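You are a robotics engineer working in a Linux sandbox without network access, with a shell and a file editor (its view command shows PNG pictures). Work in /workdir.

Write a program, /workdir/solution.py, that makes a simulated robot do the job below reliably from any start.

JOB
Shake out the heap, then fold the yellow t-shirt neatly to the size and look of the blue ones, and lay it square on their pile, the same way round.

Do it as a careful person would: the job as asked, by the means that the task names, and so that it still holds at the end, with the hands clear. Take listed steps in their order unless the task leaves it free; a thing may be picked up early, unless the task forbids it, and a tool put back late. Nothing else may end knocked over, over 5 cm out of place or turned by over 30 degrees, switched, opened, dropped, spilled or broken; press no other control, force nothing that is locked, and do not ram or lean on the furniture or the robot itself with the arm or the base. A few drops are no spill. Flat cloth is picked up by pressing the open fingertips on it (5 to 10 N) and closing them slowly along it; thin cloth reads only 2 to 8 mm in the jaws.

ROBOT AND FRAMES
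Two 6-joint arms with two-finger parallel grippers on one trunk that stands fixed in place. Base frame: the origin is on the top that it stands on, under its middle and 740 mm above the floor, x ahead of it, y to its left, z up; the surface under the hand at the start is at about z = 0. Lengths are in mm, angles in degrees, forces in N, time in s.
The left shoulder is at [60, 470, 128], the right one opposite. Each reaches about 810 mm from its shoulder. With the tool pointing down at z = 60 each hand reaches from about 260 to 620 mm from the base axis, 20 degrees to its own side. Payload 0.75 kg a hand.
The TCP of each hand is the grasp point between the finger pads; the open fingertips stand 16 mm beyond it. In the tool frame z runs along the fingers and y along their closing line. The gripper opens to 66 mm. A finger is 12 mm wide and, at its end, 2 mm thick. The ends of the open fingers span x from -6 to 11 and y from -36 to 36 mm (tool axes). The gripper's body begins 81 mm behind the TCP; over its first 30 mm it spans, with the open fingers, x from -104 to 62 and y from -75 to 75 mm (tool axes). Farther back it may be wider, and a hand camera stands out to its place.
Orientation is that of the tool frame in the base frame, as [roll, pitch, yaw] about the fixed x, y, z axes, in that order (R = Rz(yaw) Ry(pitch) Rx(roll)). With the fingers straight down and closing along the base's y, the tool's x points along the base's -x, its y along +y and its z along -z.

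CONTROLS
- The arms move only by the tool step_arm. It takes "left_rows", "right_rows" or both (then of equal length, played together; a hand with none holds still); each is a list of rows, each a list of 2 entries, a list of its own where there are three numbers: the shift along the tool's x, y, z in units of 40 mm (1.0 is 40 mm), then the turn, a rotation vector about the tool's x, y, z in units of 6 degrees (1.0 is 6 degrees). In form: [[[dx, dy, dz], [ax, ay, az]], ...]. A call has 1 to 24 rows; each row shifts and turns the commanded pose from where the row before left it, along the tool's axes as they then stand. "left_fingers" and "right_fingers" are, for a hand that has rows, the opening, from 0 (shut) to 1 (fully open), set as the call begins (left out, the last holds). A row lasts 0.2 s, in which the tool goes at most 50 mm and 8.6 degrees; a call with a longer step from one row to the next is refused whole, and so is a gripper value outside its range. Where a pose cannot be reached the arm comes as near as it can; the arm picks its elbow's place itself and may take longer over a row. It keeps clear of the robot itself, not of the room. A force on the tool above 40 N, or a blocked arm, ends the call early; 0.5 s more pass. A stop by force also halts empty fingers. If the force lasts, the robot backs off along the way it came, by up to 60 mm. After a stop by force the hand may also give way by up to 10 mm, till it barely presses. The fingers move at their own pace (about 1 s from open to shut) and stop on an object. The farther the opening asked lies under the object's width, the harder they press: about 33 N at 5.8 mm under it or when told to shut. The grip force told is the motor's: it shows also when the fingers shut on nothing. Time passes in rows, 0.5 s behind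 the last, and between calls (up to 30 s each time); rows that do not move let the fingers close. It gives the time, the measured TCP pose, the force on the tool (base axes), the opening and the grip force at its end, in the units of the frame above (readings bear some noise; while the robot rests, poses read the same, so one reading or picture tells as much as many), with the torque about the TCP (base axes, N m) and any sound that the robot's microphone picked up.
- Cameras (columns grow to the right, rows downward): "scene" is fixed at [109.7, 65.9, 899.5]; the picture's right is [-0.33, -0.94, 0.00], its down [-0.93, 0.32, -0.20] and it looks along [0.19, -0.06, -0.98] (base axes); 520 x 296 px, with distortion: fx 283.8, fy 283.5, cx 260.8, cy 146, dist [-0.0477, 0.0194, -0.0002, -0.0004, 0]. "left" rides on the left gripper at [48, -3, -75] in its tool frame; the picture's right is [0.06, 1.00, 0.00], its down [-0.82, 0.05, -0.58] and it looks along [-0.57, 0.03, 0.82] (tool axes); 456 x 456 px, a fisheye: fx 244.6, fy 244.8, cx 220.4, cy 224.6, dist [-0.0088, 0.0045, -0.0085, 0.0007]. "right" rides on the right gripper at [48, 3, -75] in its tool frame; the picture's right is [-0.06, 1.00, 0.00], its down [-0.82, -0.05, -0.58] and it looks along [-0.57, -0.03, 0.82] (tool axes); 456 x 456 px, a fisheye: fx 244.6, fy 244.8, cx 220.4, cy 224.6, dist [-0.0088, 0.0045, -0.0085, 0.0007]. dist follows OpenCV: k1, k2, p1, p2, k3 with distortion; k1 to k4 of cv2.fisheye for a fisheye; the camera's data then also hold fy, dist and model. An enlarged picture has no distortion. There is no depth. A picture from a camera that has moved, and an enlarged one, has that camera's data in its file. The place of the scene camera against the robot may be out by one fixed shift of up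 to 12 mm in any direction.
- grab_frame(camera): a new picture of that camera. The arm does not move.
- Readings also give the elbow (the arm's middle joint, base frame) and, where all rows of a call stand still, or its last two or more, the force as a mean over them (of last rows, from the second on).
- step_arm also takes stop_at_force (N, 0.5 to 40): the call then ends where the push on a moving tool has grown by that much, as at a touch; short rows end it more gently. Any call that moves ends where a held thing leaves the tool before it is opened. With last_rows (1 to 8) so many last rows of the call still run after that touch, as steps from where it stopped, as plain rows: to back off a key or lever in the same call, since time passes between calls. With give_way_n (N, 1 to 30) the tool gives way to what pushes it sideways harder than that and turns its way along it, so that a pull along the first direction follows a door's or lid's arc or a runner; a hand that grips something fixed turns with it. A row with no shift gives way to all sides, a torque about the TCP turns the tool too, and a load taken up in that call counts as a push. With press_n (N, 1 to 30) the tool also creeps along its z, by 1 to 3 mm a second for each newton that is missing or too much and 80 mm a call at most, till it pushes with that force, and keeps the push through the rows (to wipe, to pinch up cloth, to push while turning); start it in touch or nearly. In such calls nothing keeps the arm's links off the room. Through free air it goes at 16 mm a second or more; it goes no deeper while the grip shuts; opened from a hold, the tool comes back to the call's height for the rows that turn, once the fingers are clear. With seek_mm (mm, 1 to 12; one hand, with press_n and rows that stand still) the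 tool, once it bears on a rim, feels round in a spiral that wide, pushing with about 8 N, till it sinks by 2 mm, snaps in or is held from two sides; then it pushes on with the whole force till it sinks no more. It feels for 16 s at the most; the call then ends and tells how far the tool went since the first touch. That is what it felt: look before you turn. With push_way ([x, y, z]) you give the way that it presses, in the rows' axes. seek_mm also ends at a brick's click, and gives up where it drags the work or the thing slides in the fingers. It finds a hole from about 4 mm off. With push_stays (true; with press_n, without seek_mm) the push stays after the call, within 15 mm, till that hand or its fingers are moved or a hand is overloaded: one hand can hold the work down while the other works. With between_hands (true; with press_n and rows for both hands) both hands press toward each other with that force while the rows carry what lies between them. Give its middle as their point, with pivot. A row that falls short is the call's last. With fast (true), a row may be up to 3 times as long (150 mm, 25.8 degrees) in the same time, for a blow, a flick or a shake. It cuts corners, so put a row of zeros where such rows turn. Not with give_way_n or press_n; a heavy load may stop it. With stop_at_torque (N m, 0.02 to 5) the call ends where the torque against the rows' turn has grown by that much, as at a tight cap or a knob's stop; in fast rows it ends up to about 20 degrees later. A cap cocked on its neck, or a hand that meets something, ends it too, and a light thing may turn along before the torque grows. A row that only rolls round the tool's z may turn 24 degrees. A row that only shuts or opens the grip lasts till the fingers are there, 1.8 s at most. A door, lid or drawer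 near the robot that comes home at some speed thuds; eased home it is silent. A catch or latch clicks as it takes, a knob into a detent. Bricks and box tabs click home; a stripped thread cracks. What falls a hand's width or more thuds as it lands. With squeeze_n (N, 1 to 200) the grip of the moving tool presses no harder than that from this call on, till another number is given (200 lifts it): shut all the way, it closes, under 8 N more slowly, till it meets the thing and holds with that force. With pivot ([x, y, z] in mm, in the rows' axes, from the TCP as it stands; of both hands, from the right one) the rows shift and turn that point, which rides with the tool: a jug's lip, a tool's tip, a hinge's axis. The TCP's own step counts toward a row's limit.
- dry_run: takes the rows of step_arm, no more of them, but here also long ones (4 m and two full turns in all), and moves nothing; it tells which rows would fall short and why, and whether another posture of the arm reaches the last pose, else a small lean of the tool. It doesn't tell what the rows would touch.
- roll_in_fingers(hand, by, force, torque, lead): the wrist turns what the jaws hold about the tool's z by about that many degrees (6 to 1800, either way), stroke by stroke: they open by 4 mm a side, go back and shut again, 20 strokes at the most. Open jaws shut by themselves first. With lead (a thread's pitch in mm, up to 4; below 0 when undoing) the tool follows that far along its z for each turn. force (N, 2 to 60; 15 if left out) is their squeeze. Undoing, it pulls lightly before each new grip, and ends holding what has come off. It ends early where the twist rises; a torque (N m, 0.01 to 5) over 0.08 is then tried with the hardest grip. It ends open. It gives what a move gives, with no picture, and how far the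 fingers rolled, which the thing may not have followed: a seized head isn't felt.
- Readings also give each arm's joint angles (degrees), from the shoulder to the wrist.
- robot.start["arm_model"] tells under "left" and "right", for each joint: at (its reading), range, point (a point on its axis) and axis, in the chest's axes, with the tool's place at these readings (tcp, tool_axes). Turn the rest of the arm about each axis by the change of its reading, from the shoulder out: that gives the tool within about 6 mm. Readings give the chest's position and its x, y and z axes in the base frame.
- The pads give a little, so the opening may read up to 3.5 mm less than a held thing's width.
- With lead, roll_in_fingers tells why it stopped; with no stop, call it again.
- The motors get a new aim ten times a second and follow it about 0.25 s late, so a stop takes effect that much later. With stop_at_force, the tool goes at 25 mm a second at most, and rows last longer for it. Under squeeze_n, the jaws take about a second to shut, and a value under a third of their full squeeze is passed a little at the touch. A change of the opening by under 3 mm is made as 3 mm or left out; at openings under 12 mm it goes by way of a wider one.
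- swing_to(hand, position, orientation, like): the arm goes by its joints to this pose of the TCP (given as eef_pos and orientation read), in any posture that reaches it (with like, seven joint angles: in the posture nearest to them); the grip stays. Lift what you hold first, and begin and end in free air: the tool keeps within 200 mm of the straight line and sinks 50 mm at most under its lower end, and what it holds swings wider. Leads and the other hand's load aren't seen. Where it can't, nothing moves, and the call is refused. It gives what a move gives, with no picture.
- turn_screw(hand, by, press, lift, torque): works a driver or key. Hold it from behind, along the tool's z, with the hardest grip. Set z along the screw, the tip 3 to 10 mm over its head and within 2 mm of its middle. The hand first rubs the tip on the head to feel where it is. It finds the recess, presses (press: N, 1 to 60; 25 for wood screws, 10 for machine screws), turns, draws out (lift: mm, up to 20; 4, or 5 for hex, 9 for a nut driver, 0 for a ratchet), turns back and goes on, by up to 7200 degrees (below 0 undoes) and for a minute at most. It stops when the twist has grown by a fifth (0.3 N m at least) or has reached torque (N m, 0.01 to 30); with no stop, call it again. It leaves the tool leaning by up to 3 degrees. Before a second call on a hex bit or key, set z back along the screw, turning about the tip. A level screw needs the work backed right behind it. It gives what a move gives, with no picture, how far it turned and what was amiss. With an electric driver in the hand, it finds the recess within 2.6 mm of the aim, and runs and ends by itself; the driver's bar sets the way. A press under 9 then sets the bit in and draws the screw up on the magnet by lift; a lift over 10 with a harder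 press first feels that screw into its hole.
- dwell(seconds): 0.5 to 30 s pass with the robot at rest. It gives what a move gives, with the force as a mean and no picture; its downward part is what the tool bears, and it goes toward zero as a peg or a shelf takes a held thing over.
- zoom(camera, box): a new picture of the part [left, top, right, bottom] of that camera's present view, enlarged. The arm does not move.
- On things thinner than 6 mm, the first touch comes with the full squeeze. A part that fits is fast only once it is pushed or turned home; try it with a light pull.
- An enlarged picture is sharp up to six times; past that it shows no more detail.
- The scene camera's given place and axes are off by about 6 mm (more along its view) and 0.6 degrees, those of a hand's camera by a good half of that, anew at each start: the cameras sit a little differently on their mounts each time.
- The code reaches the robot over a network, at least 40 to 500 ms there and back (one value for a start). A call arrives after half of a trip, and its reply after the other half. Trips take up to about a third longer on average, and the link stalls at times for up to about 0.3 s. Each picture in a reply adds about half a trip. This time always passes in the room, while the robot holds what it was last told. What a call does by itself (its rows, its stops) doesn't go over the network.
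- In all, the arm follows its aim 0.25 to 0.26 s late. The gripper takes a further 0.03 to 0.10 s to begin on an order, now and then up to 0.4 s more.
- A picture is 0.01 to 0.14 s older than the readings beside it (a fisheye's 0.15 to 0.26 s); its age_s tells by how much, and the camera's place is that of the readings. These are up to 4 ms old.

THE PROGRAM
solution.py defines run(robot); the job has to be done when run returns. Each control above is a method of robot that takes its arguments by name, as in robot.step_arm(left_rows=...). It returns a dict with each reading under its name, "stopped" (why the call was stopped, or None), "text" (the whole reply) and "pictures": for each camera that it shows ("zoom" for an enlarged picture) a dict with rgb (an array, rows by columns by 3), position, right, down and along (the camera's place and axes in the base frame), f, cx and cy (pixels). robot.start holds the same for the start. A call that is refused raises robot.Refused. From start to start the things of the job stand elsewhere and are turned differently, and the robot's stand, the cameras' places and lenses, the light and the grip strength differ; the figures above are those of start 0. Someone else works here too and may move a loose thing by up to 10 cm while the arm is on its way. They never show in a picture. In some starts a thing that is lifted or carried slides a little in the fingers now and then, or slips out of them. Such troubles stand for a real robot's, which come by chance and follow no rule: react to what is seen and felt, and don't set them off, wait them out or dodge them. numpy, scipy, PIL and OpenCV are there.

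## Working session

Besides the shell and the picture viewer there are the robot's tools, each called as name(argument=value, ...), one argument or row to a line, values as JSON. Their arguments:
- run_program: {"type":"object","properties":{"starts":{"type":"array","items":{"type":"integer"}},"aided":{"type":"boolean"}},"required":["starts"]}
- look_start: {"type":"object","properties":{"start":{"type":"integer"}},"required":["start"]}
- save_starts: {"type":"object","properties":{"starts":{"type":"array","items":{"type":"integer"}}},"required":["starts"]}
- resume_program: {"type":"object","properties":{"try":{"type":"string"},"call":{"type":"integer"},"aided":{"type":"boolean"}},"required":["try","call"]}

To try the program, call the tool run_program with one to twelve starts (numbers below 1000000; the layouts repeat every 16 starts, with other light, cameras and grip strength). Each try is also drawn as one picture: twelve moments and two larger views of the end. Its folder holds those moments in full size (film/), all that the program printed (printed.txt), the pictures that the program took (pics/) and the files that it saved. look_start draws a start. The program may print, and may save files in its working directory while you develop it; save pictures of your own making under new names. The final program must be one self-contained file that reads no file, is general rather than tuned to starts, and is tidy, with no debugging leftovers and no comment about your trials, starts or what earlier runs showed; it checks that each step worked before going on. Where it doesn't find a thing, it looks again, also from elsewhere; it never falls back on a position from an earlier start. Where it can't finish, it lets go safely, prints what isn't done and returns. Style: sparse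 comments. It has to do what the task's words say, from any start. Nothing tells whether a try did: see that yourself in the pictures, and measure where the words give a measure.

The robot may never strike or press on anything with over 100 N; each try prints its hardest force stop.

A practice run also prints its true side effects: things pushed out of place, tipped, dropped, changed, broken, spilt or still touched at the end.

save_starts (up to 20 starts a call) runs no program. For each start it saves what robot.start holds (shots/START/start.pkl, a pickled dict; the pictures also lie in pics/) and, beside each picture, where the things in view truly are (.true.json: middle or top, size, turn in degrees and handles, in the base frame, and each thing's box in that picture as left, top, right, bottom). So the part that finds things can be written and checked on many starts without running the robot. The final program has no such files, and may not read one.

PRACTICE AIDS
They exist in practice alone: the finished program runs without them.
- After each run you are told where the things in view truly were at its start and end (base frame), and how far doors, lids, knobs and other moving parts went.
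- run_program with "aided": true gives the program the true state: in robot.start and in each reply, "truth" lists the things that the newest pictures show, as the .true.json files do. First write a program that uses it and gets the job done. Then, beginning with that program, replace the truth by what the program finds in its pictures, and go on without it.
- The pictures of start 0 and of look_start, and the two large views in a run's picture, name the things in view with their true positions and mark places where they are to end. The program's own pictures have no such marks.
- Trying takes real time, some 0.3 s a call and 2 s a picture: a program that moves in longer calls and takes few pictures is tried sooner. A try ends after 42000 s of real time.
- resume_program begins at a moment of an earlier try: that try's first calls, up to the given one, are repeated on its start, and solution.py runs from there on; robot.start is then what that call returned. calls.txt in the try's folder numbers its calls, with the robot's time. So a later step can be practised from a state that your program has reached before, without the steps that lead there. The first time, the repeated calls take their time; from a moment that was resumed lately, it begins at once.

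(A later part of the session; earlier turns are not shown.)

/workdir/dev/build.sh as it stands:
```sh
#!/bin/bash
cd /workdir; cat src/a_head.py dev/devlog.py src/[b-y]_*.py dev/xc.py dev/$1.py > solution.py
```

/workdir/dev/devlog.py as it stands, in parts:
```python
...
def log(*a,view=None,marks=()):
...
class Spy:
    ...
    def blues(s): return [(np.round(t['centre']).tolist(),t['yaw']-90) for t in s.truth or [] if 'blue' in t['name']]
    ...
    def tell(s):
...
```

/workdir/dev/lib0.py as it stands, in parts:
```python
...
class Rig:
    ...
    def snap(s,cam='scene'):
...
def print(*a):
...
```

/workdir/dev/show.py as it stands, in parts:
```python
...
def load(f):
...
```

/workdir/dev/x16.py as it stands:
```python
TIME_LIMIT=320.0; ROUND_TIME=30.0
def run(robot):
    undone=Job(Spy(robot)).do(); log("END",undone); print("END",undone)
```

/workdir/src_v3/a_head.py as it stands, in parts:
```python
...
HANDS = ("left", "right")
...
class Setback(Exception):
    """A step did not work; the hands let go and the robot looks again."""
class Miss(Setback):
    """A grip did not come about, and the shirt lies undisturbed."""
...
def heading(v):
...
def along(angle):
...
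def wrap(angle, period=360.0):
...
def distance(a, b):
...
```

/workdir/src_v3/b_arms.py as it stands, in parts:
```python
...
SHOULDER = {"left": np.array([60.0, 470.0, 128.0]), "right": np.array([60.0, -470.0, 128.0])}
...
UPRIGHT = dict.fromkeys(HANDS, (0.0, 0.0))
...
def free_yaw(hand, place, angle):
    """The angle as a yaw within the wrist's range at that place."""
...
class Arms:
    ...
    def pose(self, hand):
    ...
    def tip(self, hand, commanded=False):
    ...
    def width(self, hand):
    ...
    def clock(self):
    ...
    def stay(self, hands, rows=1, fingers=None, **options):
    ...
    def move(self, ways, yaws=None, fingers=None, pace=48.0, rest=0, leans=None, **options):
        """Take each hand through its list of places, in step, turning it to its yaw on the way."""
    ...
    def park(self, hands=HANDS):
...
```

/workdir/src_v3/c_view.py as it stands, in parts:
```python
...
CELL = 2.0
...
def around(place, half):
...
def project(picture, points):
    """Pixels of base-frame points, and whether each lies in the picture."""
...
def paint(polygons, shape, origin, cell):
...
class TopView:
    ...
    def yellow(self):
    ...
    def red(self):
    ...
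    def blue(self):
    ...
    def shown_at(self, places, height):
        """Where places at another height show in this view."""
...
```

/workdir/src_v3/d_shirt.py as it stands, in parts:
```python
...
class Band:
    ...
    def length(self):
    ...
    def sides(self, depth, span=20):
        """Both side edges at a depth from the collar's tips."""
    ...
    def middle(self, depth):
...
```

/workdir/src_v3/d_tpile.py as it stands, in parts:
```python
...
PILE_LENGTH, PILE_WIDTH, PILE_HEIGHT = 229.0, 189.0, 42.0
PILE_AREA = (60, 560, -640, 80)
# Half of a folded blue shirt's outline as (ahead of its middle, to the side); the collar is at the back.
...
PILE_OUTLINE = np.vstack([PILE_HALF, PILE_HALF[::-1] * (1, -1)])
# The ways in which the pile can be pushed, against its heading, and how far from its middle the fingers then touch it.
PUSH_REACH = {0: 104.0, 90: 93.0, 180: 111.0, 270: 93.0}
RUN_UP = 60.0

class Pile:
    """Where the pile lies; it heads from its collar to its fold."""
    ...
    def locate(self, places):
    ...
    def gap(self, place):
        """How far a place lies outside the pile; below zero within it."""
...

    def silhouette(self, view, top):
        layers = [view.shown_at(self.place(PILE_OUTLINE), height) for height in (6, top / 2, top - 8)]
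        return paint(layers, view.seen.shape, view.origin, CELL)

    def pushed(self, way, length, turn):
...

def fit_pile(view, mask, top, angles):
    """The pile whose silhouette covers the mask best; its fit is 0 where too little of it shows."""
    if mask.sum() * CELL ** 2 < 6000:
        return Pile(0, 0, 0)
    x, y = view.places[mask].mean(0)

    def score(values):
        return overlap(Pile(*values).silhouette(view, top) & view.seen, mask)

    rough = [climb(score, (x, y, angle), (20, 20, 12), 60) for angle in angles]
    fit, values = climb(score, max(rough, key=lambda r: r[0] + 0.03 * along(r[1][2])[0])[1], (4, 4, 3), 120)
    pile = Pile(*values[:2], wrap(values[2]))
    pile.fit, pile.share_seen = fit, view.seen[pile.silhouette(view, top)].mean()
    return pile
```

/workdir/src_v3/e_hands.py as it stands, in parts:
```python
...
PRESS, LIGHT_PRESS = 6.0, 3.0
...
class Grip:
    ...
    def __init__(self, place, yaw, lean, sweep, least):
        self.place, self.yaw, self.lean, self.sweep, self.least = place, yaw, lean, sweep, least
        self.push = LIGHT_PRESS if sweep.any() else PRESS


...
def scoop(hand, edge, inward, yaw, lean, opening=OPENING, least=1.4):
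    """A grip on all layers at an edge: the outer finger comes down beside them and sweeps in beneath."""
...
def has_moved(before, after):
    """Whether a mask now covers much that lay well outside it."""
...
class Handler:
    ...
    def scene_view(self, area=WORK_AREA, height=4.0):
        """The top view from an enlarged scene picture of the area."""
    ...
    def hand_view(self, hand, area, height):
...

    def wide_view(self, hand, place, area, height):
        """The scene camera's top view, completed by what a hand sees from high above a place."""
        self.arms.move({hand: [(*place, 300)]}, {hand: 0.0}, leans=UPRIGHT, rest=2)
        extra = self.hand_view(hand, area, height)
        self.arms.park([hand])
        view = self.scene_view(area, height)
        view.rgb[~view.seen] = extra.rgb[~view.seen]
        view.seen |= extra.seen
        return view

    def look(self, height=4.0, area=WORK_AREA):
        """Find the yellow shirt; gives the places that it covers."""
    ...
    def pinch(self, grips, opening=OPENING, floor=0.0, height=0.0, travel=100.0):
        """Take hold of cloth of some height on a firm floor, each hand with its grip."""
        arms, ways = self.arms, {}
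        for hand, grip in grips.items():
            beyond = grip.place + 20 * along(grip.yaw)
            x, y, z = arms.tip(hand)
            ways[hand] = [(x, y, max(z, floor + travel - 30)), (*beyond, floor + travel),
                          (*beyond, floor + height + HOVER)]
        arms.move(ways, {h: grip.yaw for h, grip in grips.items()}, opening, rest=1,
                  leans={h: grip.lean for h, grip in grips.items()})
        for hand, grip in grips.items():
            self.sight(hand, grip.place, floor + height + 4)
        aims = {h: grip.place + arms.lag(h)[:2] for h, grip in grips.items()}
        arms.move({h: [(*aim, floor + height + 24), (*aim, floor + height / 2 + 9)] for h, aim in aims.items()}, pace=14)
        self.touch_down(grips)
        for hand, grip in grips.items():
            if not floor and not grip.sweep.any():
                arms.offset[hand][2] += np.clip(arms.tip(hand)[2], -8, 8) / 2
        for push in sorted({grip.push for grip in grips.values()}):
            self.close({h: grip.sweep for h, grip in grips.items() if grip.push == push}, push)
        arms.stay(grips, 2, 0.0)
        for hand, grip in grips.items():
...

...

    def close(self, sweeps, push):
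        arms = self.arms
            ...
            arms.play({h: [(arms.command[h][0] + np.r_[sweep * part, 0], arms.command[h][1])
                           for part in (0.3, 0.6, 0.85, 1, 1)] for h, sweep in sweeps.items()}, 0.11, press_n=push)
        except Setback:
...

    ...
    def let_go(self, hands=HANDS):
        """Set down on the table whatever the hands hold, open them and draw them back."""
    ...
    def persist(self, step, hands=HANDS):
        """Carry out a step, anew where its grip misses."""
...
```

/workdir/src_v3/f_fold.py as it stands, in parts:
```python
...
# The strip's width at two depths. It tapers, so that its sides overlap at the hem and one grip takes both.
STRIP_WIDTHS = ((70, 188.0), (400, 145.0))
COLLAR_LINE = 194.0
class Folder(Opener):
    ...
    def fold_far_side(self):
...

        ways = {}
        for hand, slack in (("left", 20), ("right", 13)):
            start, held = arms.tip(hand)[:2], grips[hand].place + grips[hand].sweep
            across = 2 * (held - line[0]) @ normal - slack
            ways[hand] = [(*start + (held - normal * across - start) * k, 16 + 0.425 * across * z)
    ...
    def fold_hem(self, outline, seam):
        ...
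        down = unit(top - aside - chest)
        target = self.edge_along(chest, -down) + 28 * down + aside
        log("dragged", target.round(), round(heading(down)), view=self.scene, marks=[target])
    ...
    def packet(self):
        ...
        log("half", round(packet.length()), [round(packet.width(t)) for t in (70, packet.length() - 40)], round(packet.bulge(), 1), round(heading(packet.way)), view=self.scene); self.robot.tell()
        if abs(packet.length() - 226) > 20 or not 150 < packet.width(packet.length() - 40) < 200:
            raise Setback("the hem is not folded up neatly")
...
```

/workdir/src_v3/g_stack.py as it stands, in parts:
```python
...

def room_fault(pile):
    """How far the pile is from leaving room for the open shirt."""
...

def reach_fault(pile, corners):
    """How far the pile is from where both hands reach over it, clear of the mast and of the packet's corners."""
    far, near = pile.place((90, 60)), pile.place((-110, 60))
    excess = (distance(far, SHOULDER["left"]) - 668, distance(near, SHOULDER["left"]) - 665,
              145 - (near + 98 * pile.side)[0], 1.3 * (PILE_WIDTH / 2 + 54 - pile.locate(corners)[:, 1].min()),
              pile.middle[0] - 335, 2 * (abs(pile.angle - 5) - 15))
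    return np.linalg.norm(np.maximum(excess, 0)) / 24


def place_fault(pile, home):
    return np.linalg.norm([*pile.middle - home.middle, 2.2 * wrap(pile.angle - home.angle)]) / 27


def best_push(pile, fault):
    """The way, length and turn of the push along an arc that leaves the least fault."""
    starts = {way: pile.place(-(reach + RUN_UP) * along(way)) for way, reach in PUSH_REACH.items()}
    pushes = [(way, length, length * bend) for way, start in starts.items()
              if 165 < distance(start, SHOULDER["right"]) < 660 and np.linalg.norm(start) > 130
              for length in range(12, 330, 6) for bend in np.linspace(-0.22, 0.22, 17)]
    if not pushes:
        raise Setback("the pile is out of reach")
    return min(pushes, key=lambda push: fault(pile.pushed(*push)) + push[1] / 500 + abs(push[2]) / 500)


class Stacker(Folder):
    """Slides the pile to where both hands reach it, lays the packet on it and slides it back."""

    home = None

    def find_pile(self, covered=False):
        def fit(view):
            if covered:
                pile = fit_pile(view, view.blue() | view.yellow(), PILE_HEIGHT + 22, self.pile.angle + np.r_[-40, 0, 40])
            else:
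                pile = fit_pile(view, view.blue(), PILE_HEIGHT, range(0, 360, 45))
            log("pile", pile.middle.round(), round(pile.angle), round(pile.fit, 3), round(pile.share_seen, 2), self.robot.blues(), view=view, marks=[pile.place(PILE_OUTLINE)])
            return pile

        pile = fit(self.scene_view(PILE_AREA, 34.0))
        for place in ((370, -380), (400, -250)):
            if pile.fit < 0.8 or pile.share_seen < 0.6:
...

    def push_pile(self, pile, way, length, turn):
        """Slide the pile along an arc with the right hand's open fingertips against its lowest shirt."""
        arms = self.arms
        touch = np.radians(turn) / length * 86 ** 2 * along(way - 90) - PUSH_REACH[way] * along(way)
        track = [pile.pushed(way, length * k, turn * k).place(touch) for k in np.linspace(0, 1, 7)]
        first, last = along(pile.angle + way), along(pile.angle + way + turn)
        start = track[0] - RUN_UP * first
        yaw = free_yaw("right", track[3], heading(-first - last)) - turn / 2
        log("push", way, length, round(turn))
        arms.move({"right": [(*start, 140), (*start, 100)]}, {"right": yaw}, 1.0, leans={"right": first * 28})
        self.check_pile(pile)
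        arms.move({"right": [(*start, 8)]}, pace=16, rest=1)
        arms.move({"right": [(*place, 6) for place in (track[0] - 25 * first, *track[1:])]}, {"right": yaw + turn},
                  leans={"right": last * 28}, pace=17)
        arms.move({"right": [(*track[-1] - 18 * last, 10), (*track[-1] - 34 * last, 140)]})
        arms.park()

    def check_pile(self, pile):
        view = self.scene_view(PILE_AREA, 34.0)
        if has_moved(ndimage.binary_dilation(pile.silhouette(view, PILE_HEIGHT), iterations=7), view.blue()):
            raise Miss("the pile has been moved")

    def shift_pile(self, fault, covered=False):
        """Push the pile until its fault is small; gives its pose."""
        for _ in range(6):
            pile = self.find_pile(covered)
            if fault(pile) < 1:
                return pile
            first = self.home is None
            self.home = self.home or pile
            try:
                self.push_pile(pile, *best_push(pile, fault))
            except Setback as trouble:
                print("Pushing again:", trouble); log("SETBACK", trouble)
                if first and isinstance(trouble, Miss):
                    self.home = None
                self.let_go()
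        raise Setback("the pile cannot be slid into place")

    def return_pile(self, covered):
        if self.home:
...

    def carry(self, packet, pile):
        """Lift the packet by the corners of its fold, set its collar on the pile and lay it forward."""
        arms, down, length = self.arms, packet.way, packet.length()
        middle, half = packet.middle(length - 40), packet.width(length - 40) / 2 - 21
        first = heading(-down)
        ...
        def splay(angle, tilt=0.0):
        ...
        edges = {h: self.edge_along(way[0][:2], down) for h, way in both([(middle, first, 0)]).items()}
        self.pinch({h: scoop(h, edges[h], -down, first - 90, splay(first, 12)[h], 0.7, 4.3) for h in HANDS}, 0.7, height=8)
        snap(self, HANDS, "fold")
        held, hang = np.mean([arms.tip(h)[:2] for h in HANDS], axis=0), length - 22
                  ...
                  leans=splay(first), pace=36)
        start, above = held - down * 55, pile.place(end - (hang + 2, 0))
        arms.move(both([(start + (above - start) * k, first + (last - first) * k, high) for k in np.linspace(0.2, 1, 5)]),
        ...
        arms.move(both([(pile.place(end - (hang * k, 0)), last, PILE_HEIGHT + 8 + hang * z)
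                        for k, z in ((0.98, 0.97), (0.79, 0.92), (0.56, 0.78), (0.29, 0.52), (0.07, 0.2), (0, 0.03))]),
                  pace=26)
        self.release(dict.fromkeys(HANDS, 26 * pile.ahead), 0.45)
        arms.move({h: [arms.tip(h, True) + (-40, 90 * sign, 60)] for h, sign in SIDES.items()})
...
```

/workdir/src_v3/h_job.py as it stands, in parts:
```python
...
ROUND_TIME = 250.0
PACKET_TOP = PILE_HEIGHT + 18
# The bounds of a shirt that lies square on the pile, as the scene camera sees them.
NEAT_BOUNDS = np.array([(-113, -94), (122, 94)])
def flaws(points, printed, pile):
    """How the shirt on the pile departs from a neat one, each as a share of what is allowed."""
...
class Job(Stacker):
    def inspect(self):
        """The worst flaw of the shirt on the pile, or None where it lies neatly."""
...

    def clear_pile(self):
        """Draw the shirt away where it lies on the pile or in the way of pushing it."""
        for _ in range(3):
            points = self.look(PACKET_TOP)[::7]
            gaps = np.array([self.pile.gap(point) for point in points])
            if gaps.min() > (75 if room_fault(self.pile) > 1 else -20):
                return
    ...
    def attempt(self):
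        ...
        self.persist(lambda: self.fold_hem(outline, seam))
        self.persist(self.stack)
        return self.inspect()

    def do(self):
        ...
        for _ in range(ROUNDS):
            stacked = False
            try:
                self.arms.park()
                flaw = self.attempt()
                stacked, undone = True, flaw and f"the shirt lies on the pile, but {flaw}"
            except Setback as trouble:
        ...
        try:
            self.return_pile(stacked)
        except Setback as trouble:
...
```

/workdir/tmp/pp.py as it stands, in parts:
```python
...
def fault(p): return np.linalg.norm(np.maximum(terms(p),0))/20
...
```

View /workdir/tmp/m.png

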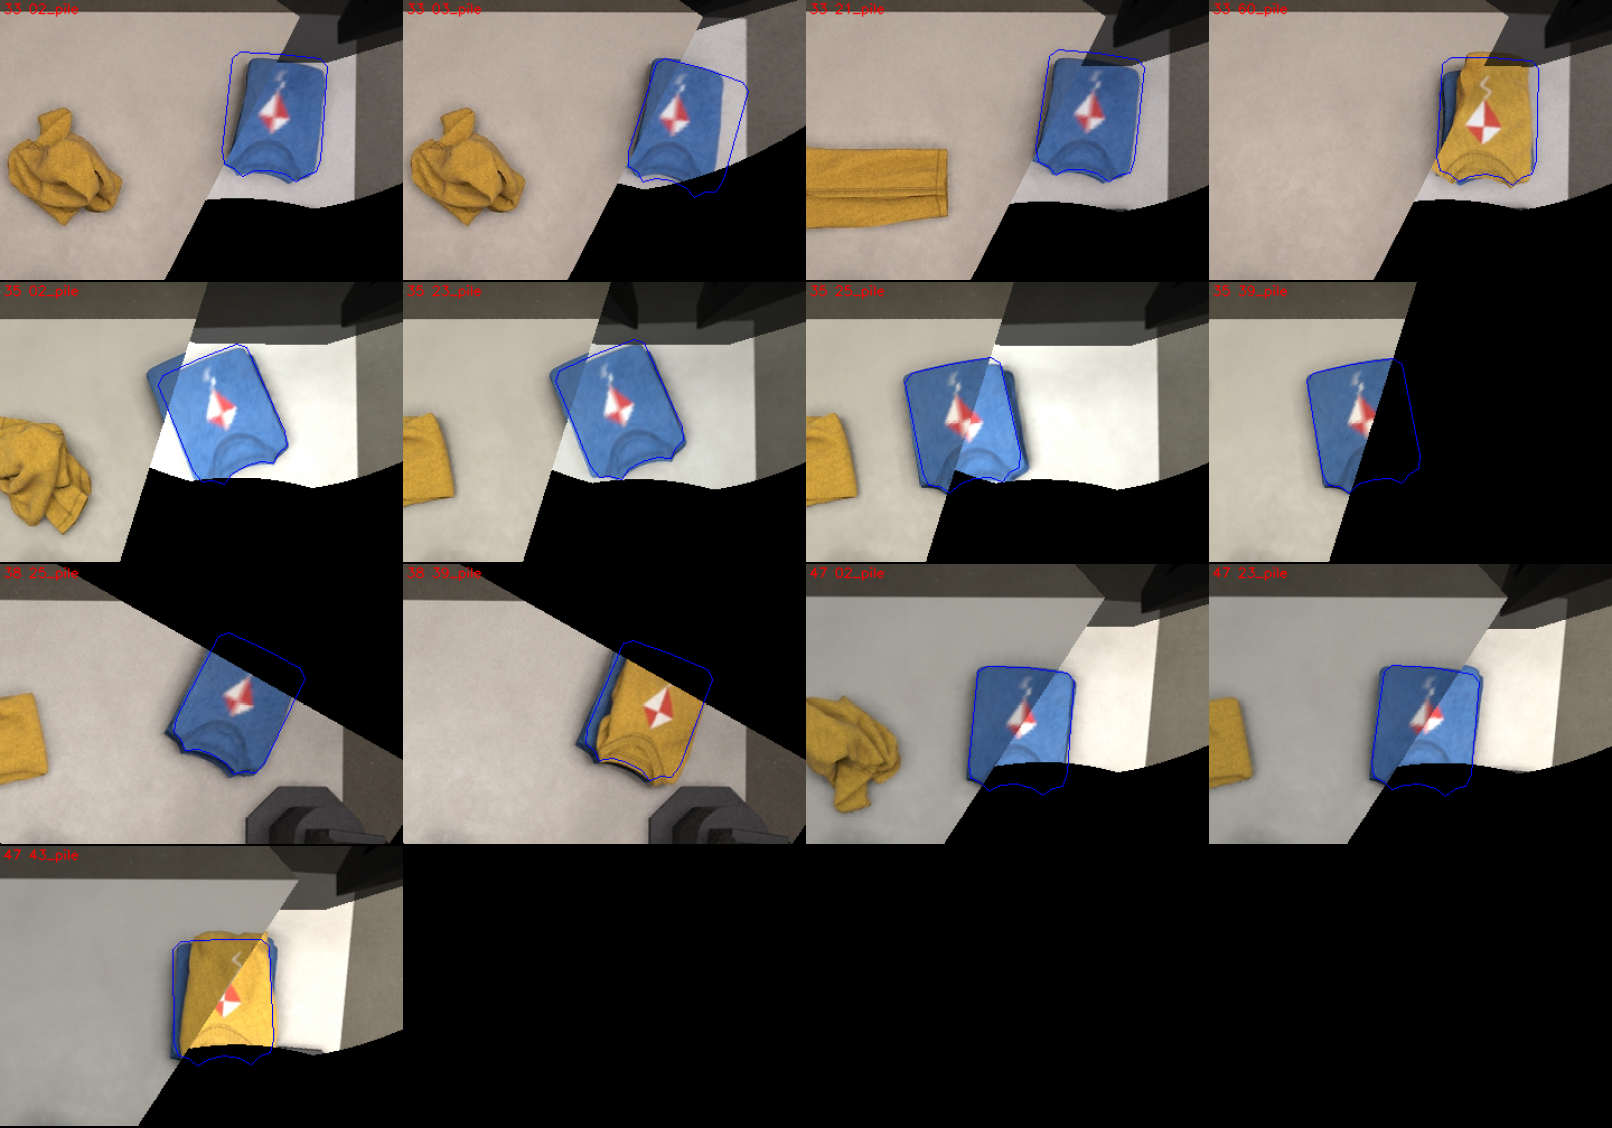

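```bash
cd /workdir; cat > tmp/edit.py <<'E'
def sub(f,*pairs):
    p='/workdir/src/'+f; s=open(p).read()
    for a,b in zip(pairs[::2],pairs[1::2]):
        assert s.count(a)==1,(f,s.count(a),a)
        s=s.replace(a,b)
    open(p,'w').write(s)
def between(f,a,b,new):
    p='/workdir/src/'+f; s=open(p).read(); i=s.index(a); j=s.index(b,i) if b else len(s)
    open(p,'w').write(s[:i]+new+s[j:])
E
cat > tmp/e1.py <<'E'
exec(open('/workdir/tmp/edit.py').read())
sub('d_tpile.py',
'PILE_AREA = (60','PACKET_TOP = PILE_HEIGHT + 18\nPILE_AREA = (60',
'{0: 104.0, 90: 93.0, 180: 111.0, 270: 93.0}\nRUN_UP = 60.0','{0: 112.0, 90: 98.0, 180: 115.0, 270: 99.0}\nRUN_UP = 55.0',
'''    def silhouette(self, view, top):
        layers = [view.shown_at(self.place(PILE_OUTLINE), height) for height in (6, top / 2, top - 8)]
        return paint(layers, view.seen.shape, view.origin, CELL)
''','''    def silhouette(self, view, cover=None):
        """What the pile hides in a view; the cover is the outline of a shirt on top of it."""
        layers = [view.shown_at(self.place(PILE_OUTLINE), height) for height in (6, 21, PILE_HEIGHT - 8)]
        if cover is not None:
            layers.append(view.shown_at(self.place(cover), PACKET_TOP))
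        return paint(layers, view.seen.shape, view.origin, CELL)
''',
'''def fit_pile(view, mask, top, angles):
    """The pile whose silhouette covers the mask best; its fit is 0 where too little of it shows."""
''','''def fit_pile(view, angles, cover=None):
    """The pile whose silhouette matches the view best; its fit is 0 where too little of it shows."""
    mask = view.blue() if cover is None else view.blue() | view.yellow()
''',
'silhouette(view, top) & view.seen','silhouette(view, cover) & view.seen',
'pile.silhouette(view, top)]','pile.silhouette(view, cover)]')

between('e_hands.py','    def wide_view','        view = self.scene_view(area, height)\n        view.rgb','''    def view_from_above(self, hand, place, yaw, area, height):
        self.arms.move({hand: [(*place, 350)]}, {hand: yaw}, leans=UPRIGHT, rest=2)
        view = self.hand_view(hand, area, height)
        self.arms.park([hand])
        return view

    def wide_view(self, hand, place, area, height):
        """The scene camera's top view, completed by what a hand sees from high above a place."""
        extra = self.view_from_above(hand, place, 0.0, area, height)
''')
sub('e_hands.py',
'''        self.push = LIGHT_PRESS if sweep.any() else PRESS
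''','',
'''        for hand, grip in grips.items():
            if not floor and not grip.sweep.any():
                arms.offset[hand][2] += np.clip(arms.tip(hand)[2], -8, 8) / 2
        for push in sorted({grip.push for grip in grips.values()}):
            self.close({h: grip.sweep for h, grip in grips.items() if grip.push == push}, push)
        arms.stay(grips, 2, 0.0)
''','''        scoops = {h: grip.sweep for h, grip in grips.items() if grip.sweep.any()}
        ridges = {h: grip.sweep for h, grip in grips.items() if h not in scoops}
        if not floor:
            for hand in ridges:
                arms.offset[hand][2] += np.clip(arms.tip(hand)[2], -8, 8) / 2
        if scoops:
            self.close(scoops, 0.0, LIGHT_PRESS)
        if ridges:
            self.close(ridges, 0.11, PRESS)
            arms.stay(ridges, 2, 0.0)
''',
'def close(self, sweeps, push):','def close(self, sweeps, opening, push):',
'sweeps.items()}, 0.11, press_n=push)','sweeps.items()}, opening, press_n=push)')

sub('f_fold.py',
'((70, 188.0), (400, 145.0))','((70, 186.0), (400, 142.0))',
'''        for hand, slack in (("left", 20), ("right", 13)):
            start, held = arms.tip(hand)[:2], grips[hand].place + grips[hand].sweep
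''','''        for hand, inward, slack in (("left", cuff, 27), ("right", -out, 20)):
            start, held = arms.tip(hand)[:2], grips[hand].place + 18 * inward
''',
'+ 28 * down + aside','+ 19 * down + aside',
'abs(packet.length() - 226) > 20','abs(packet.length() - 223) > 20')

between('g_stack.py','def reach_fault','    def push_pile','''def reach_fault(pile, corners):
    """How far the pile is from where both hands reach over it, clear of the mast and of the packet's corners."""
    far, near = pile.place((90, 52)), pile.place((-122, 52))
    excess = (distance(far, SHOULDER["left"]) - 678, distance(near, SHOULDER["left"]) - 672,
              138 - (near + 98 * pile.side)[0], 1.3 * (PILE_WIDTH / 2 + 54 - pile.locate(corners)[:, 1].min()),
              pile.middle[0] - 335, 2 * (abs(pile.angle - 3) - 17))
    return np.linalg.norm(np.maximum(excess, 0)) / 24


def place_fault(pile, home):
    """How far the pile is from its own place, and from keeping off the right arm's base."""
    return np.linalg.norm([*pile.middle - home.middle, 1.7 * wrap(pile.angle - home.angle),
                           1.5 * max(155 - base_distance(pile), 0)]) / 26


def push_track(pile, way, length, turn):
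    """The fingertips' places in a push along an arc, from its run-up on."""
    touch = np.radians(turn) / length * 86 ** 2 * along(way - 90) - PUSH_REACH[way] * along(way)
    return [pile.place(touch - RUN_UP * along(way))] + [pile.pushed(way, length * k, turn * k).place(touch)
                                                        for k in np.linspace(0, 1, 7)]


def best_push(pile, fault, is_free):
    """The way, length and turn of the push that leaves the least fault, among those that start on a free place."""
    pushes = []
    for way in PUSH_REACH:
        for bend in np.linspace(-0.3, 0.3, 21):
            start, finger = push_track(pile, way, 1, bend)[0], 33 * along(pile.angle + way + 90)
            if (165 < distance(start, SHOULDER["right"]) < 660 and np.linalg.norm(start) > 130
                    and is_free(start + finger) and is_free(start - finger)):
                pushes += [(way, length, length * bend) for length in range(12, 330, 6)]
    if not pushes:
        raise Setback("the pile is out of reach")
    return min(pushes, key=lambda push: fault(pile.pushed(*push)) + push[1] / 500 + abs(push[2]) / 500)


class Stacker(Folder):
    """Slides the pile to where both hands reach it, lays the packet on it and slides it back."""

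    home = cover = None

    def find_pile(self):
        def fit(view):
            angles = self.pile.angle + np.r_[-45, 0, 45] if self.pile else range(0, 360, 45)
            self.scene, pile = view, fit_pile(view, angles, self.cover)
            log("pile", pile.middle.round(), round(pile.angle), round(pile.fit, 3), round(pile.share_seen, 2), self.robot.blues(), view=view, marks=[pile.place(PILE_OUTLINE)])
            return pile

        pile = fit(self.scene_view(PILE_AREA, 34.0))
        for place, least in (((360, -380), 0.8), ((380, -250), 0.7)):
            if pile.fit < least or pile.share_seen < 0.5:
                pile = fit(self.wide_view("right", place, PILE_AREA, 34.0))
        if pile.fit < 0.62:
            raise Setback("the pile of blue shirts is not in sight")
        self.pile = pile
        return pile

    def pile_view(self, height):
        """One camera's top view of the whole pile: the scene camera's if it shows all of it, else the right hand's."""
        pile, area = self.pile, around(self.pile.middle, 220)
        if project(self.whole, [(*place, PACKET_TOP) for place in pile.place(1.2 * PILE_OUTLINE)])[2].all():
            return self.scene_view(area, height)
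        return self.view_from_above("right", pile.place((0, 38)), pile.angle + 90, area, height)

''')
between('g_stack.py','def room_fault','def reach_fault','''def base_distance(pile):
    return np.linalg.norm(pile.place(PILE_OUTLINE) - SHOULDER["right"][:2], axis=1).min()


def room_fault(pile):
    """How far the pile is from leaving room for the open shirt."""
    outline = pile.place(PILE_OUTLINE)
    excess = (outline[:, 1].max() + 190, 2 * (outline[:, 0].max() - 480), 2 * (118 - base_distance(pile)))
    return np.linalg.norm(np.maximum(excess, 0)) / 32


''')
between('g_stack.py','    def push_pile','    def carry','''    def push_pile(self, pile, way, length, turn):
        """Slide the pile along an arc with the right hand's open fingertips against its lowest shirt."""
        arms = self.arms
        start, *track = push_track(pile, way, length, turn)
        first, last = along(pile.angle + way), along(pile.angle + way + turn)
        yaw = free_yaw("right", track[3], heading(-first - last)) - turn / 2
        log("push", way, length, round(turn))
        arms.move({"right": [(*start, 140), (*start, 100)]}, {"right": yaw}, 1.0, leans={"right": first * 28})
        self.check_pile(pile)
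        arms.move({"right": [(*start, 8)]}, pace=16, rest=1)
        arms.move({"right": [(*place, 6) for place in (track[0] - 20 * first, *track[1:])]}, {"right": yaw + turn},
                  leans={"right": last * 28}, pace=17)
        arms.move({"right": [(*track[-1] - 18 * last, 10), (*track[-1] - 34 * last, 140)]})
        arms.park()

    def check_pile(self, pile):
        view = self.scene_view(PILE_AREA, 34.0)
        if has_moved(ndimage.binary_dilation(pile.silhouette(view), iterations=7), view.blue()):
            raise Miss("the pile has been moved")

    def shift_pile(self, fault):
        """Push the pile until its fault is small; gives its pose."""
        for pushes in range(6):
            pile = self.find_pile()
            if fault(pile) < 1 + 0.15 * pushes:
                return pile
            cloth, first = self.scene.places[self.scene.yellow()], self.home is None
            self.home = self.home or pile
            push = best_push(pile, fault, lambda place: not np.any(np.linalg.norm(cloth - place, axis=1) < 18))
            try:
                self.push_pile(pile, *push)
            except Setback as trouble:
                print("Pushing again:", trouble); log("SETBACK", trouble)
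                if first and isinstance(trouble, Miss):
                    self.home = None
                self.let_go()
        raise Setback("the pile cannot be slid into place")

    def return_pile(self):
        if self.home:
            self.shift_pile(lambda pile: place_fault(pile, self.home))

    def stack(self):
        """Turn the packet face up onto the pile; gives the pile as its own view showed it before."""
        packet = self.packet()
        corners = packet.sides(packet.length() - 20) + 20 * packet.way
        pile = self.shift_pile(lambda p: reach_fault(p, corners))
        view = self.pile_view(34.0)
        bare = fit_pile(view, [pile.angle])
        log("bare", bare.middle.round(), round(bare.angle), round(bare.fit, 3), view=view, marks=[bare.place(PILE_OUTLINE)])
        self.carry(self.packet(), pile)
        return bare

''')
sub('g_stack.py',
'packet.width(length - 40) / 2 - 21','max(packet.width(length - 40) / 2 - 29, 50)',
'''        self.pinch({h: scoop(h, edges[h], -down, first - 90, splay(first, 12)[h], 0.7, 4.3) for h in HANDS}, 0.7, height=8)
''','''        if min(pile.gap(edge) for edge in edges.values()) < 34:
            raise Setback("the folded shirt lies too near the pile")
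        self.pinch({h: scoop(h, edges[h], -down, first - 90, splay(first, 12)[h], 0.7, 4.0) for h in HANDS}, 0.7, height=8)
''',
'pile.place(end - (hang + 2, 0))','pile.place(end - (1.06 * hang, 0))',
'''                        for k, z in ((0.98, 0.97), (0.79, 0.92), (0.56, 0.78), (0.29, 0.52), (0.07, 0.2), (0, 0.03))]),
                  pace=26)
''','''                        for k, z in ((1.04, 0.91), (0.91, 0.8), (0.65, 0.71), (0.3, 0.49), (0.07, 0.2), (0, 0.03))]),
                  pace=26)
        log("held", view=self.scene_view(around(pile.middle, 220), PACKET_TOP), marks=[pile.place(PILE_OUTLINE)]); snap(self, HANDS, "end")
''')
between('h_job.py','    def inspect','    def clear_pile','''    def inspect(self, pile):
        """The worst flaw of the shirt on the pile, or None where it lies neatly."""
        view = self.pile_view(PACKET_TOP)
        points = view.places[view.yellow()]
        if len(points) * CELL ** 2 < 15000:
            raise Setback("it has not landed on the pile")
        self.cover = cv2.convexHull(pile.locate(points).astype("f4"))[:, 0]
        found = flaws(points, view.places[view.red() & view.yellow()], pile)
        log("laid", np.round(list(found.values()), 2), self.robot.blues(), view=view, marks=[pile.place(PILE_OUTLINE)]); self.robot.tell()
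        return max(found, key=found.get) if max(found.values()) > 1 + self.arms.clock() / 6000 else None

''')
sub('h_job.py','PACKET_TOP = PILE_HEIGHT + 18\n','',
'''        for _ in range(3):
            points = self.look(PACKET_TOP)[::7]''','''        self.cover = None
        for _ in range(3):
            points = self.look(PACKET_TOP)[::7]''',
'(75 if room_fault','(90 if room_fault',
'''        self.persist(self.stack)
        return self.inspect()
''','''        return self.inspect(self.persist(self.stack))
''',
'''            stacked = False
''','',
'stacked, undone = True, flaw and','undone = flaw and',
'self.return_pile(stacked)','self.return_pile()')
E
python3 tmp/e1.py && cat > dev/plan.py <<'E'
import sys,pickle,glob,json,numpy as np,time
for f in sorted(glob.glob('/workdir/src/[a-h]_*.py')): exec(open(f).read())
for n in range(16):
    T=[t for f in glob.glob(f'/workdir/shots/{n}/pics/*.true.json')+glob.glob(f'/workdir/shots/{n+16}/pics/*.true.json') for t in json.load(open(f))['things'] if 'blue' in t['name']]
    if not T: print(n,'none'); continue
    T=max(T,key=lambda t:t['centre'][2]); P=Pile(*T['centre'][:2],T['yaw']-90); C=np.array([(172,-15),(332,15)]); t=time.time()
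    f=lambda p:reach_fault(p,C); a=best_push(P,f,lambda p:True); Q=P.pushed(*a); g=lambda p:place_fault(p,P); b=best_push(Q,g,lambda p:True); R=Q.pushed(*b)
    print(n,P.middle,P.angle,'base',round(base_distance(P)),'push',np.round(a),'start',round(distance(push_track(P,*a)[0],SHOULDER['right'])),'->',Q.middle.round(),round(Q.angle),round(f(Q),2),'back',np.round(b),(R.middle-P.middle).round(),round(R.angle-P.angle),round(g(R),2),round(time.time()-t,1))
E
python3 dev/plan.py
```

```text
0 [ 310. -349.] 3.0 base 154 push [ 90. 150.   9.] start 268 -> [ 290. -200.] 12 0.0 back [270. 150.  -9.] [-0.  0.] 0 0.05 0.2
1 [ 339. -425.] -9.0 base 160 push [ 90. 228.  27.] start 291 -> [ 320. -198.] 18 0.0 back [270. 228. -27.] [0. 0.] 0 0.0 0.2
2 [ 305. -359.] 25.0 base 161 push [ 90. 180. -27.] start 294 -> [ 269. -183.] -2 0.0 back [270. 180.  27.] [-0.  0.] 0 0.0 0.2
3 [ 325. -299.] 21.0 base 195 push [90. 96. -6.] start 314 -> [ 295. -208.] 15 0.0 back [270.  96.   6.] [0. 0.] 0 0.0 0.2
4 [ 308. -346.] 27.0 base 170 push [ 90. 168. -25.] start 301 -> [ 266. -183.] 2 0.0 back [270. 168.  25.] [0. 0.] 0 0.0 0.2
5 [ 330. -344.] -5.0 base 176 push [ 90. 150.  22.] start 277 -> [ 314. -195.] 17 0.0 back [270. 150. -22.] [0. 0.] 0 0.0 0.2
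6 [ 305. -332.] -24.0 base 162 push [ 90. 138.  41.] start 219 -> [ 313. -194.] 17 0.0 back [270. 138. -41.] [0. 0.] 0 0.0 0.2
7 [ 304. -425.] 10.0 base 142 push [ 90. 234.  -7.] start 287 -> [ 278. -192.] 3 0.01 back [270. 234.   7.] [-0.  0.] 0 0.76 0.2
8 [ 268. -294.] 33.0 base 157 push [ 90. 126. -38.] start 260 -> [ 237. -172.] -5 0.4 back [270. 126.  38.] [0. 0.] 0 0.0 0.2
9 [ 307. -360.] -4.0 base 148 push [ 90. 168.  15.] start 252 -> [ 297. -192.] 11 0.0 back [270. 162. -15.] [0. 6.] 1 0.34 0.2
10 [ 283. -318.] 28.0 base 155 push [ 90. 132. -32.] start 267 -> [ 255. -189.] -4 0.0 back [270. 132.  32.] [-0.  0.] 0 0.0 0.2
11 [ 316. -422.] -11.0 base 137 push [ 90. 222.  27.] start 264 -> [ 307. -200.] 16 0.0 back [270. 222. -20.] [13.  1.] 7 0.68 0.2
12 [ 323. -369.] -18.0 base 157 push [ 90. 174.  37.] start 247 -> [ 322. -195.] 19 0.0 back [270. 174. -37.] [0. 0.] 0 0.0 0.2
13 [ 273. -326.] 3.0 base 136 push [ 90. 144.  -4.] start 217 -> [ 271. -182.] -1 0.0 back [270. 132.   8.] [ 4. 12.] 4 0.79 0.2
14 [ 325. -353.] -2.0 base 166 push [ 90. 156.  19.] start 278 -> [ 305. -198.] 17 0.0 back [270. 156. -19.] [0. 0.] 0 0.0 0.2
15 [ 254. -301.] -4.0 base 133 push [ 90. 108.   3.] start 188 -> [ 258. -193.] -1 0.0 back [270.  90.  -3.] [ 1. 18.] 1 0.84 0.2
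```

```bash
cd /workdir; sed -i 's/max(155 - base_distance/max(148 - base_distance/' src/g_stack.py; sed -i 's/^TIME_LIMIT=320.0; ROUND_TIME=30.0/TIME_LIMIT=300.0; ROUND_TIME=200.0/' dev/x16.py; bash dev/build.sh x16; python3 dev/mock.py 12 14:12:1 14:12:3 14:12:7 14:12:10 30:0:14 30:0:17 30:0:17 30:0:17 30:0:19 30:0:20 30:0:22 30:0:20 30:0:20 30:0:22 30:0:20 30:0:20 30:0:22 30:0:20 30:0:28; grep -v '^  ' tmp/mock_start12/log.txt | cut -c1-120 | tail -30
```

```text
Gripping again: the right hand has not got all the cloth
Gripping again: the right hand has not got all the cloth
Gripping again: the left hand has not got all the cloth
Gripping again: the left hand has not got all the cloth
END the shirt is not folded and stacked: it has not landed on the pile
mock done 114 calls 269 s; cpu 3.3
<v16> strip 439 [182, 165, 142] 2.2 -2
<v17> sight right [ 231. -173.] [0. 0.] 1.0 [0.  0.  0.4]
SETBACK the right hand has not got all the cloth
<v18> strip 439 [182, 165, 142] 2.2 -2
<v19> sight right [ 223. -173.] [0. 0.] 1.0 [0.  0.  0.4]
SETBACK the right hand has not got all the cloth
<v20> strip 439 [182, 165, 142] 2.2 -2
<v21> sight right [ 231. -173.] [0. 0.] 1.0 [0.  0.  0.4]
<v22> dragged [221. 156.] -79
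<v23> half 217 [182, 165] 2.1 -79
push 90 174 37
<v24> bare [0 0] 0 0.0
<v25> half 217 [182, 165] 1.6 -79
<v26> sight left [206. -29.] [0. 0.] 1.0 [0.  0.  0.2]
<v27> sight right [310.  -1.] [0. 0.] 1.0 [0.  0.  0.4]
SETBACK the left hand has not got all the cloth
<v28> half 217 [182, 165] 2.1 -79
<v29> bare [0 0] 0 0.0
<v30> half 217 [182, 165] 2.1 -79
<v31> sight left [206. -29.] [0. 0.] 1.0 [0.  0.  0.2]
<v32> sight right [310.  -0.] [0. 0.] 1.0 [0.  0.  0.4]
SETBACK the left hand has not got all the cloth
<v33> half 217 [182, 165] 1.6 -79
<v34> bare [0 0] 0 0.0
<v35> half 217 [182, 165] 2.1 -79
<v36> sight left [206. -29.] [0. 0.] 1.0 [0.  0.  0.2]
<v37> sight right [310.  -0.] [0. 0.] 1.0 [0.  0.  0.4]
<v40> held
push 270 174 -37
END the shirt is not folded and stacked: it has not landed on the pile
```

```bash
cd /workdir; sed -i 's/^        return bare$/        return bare if bare.fit > 0.62 else pile/' src/g_stack.py; bash dev/build.sh x16; python3 -c "import ast;ast.parse(open('solution.py').read())"; rm -rf src_v4; cp -r src src_v4
```

```text
(no output)
```

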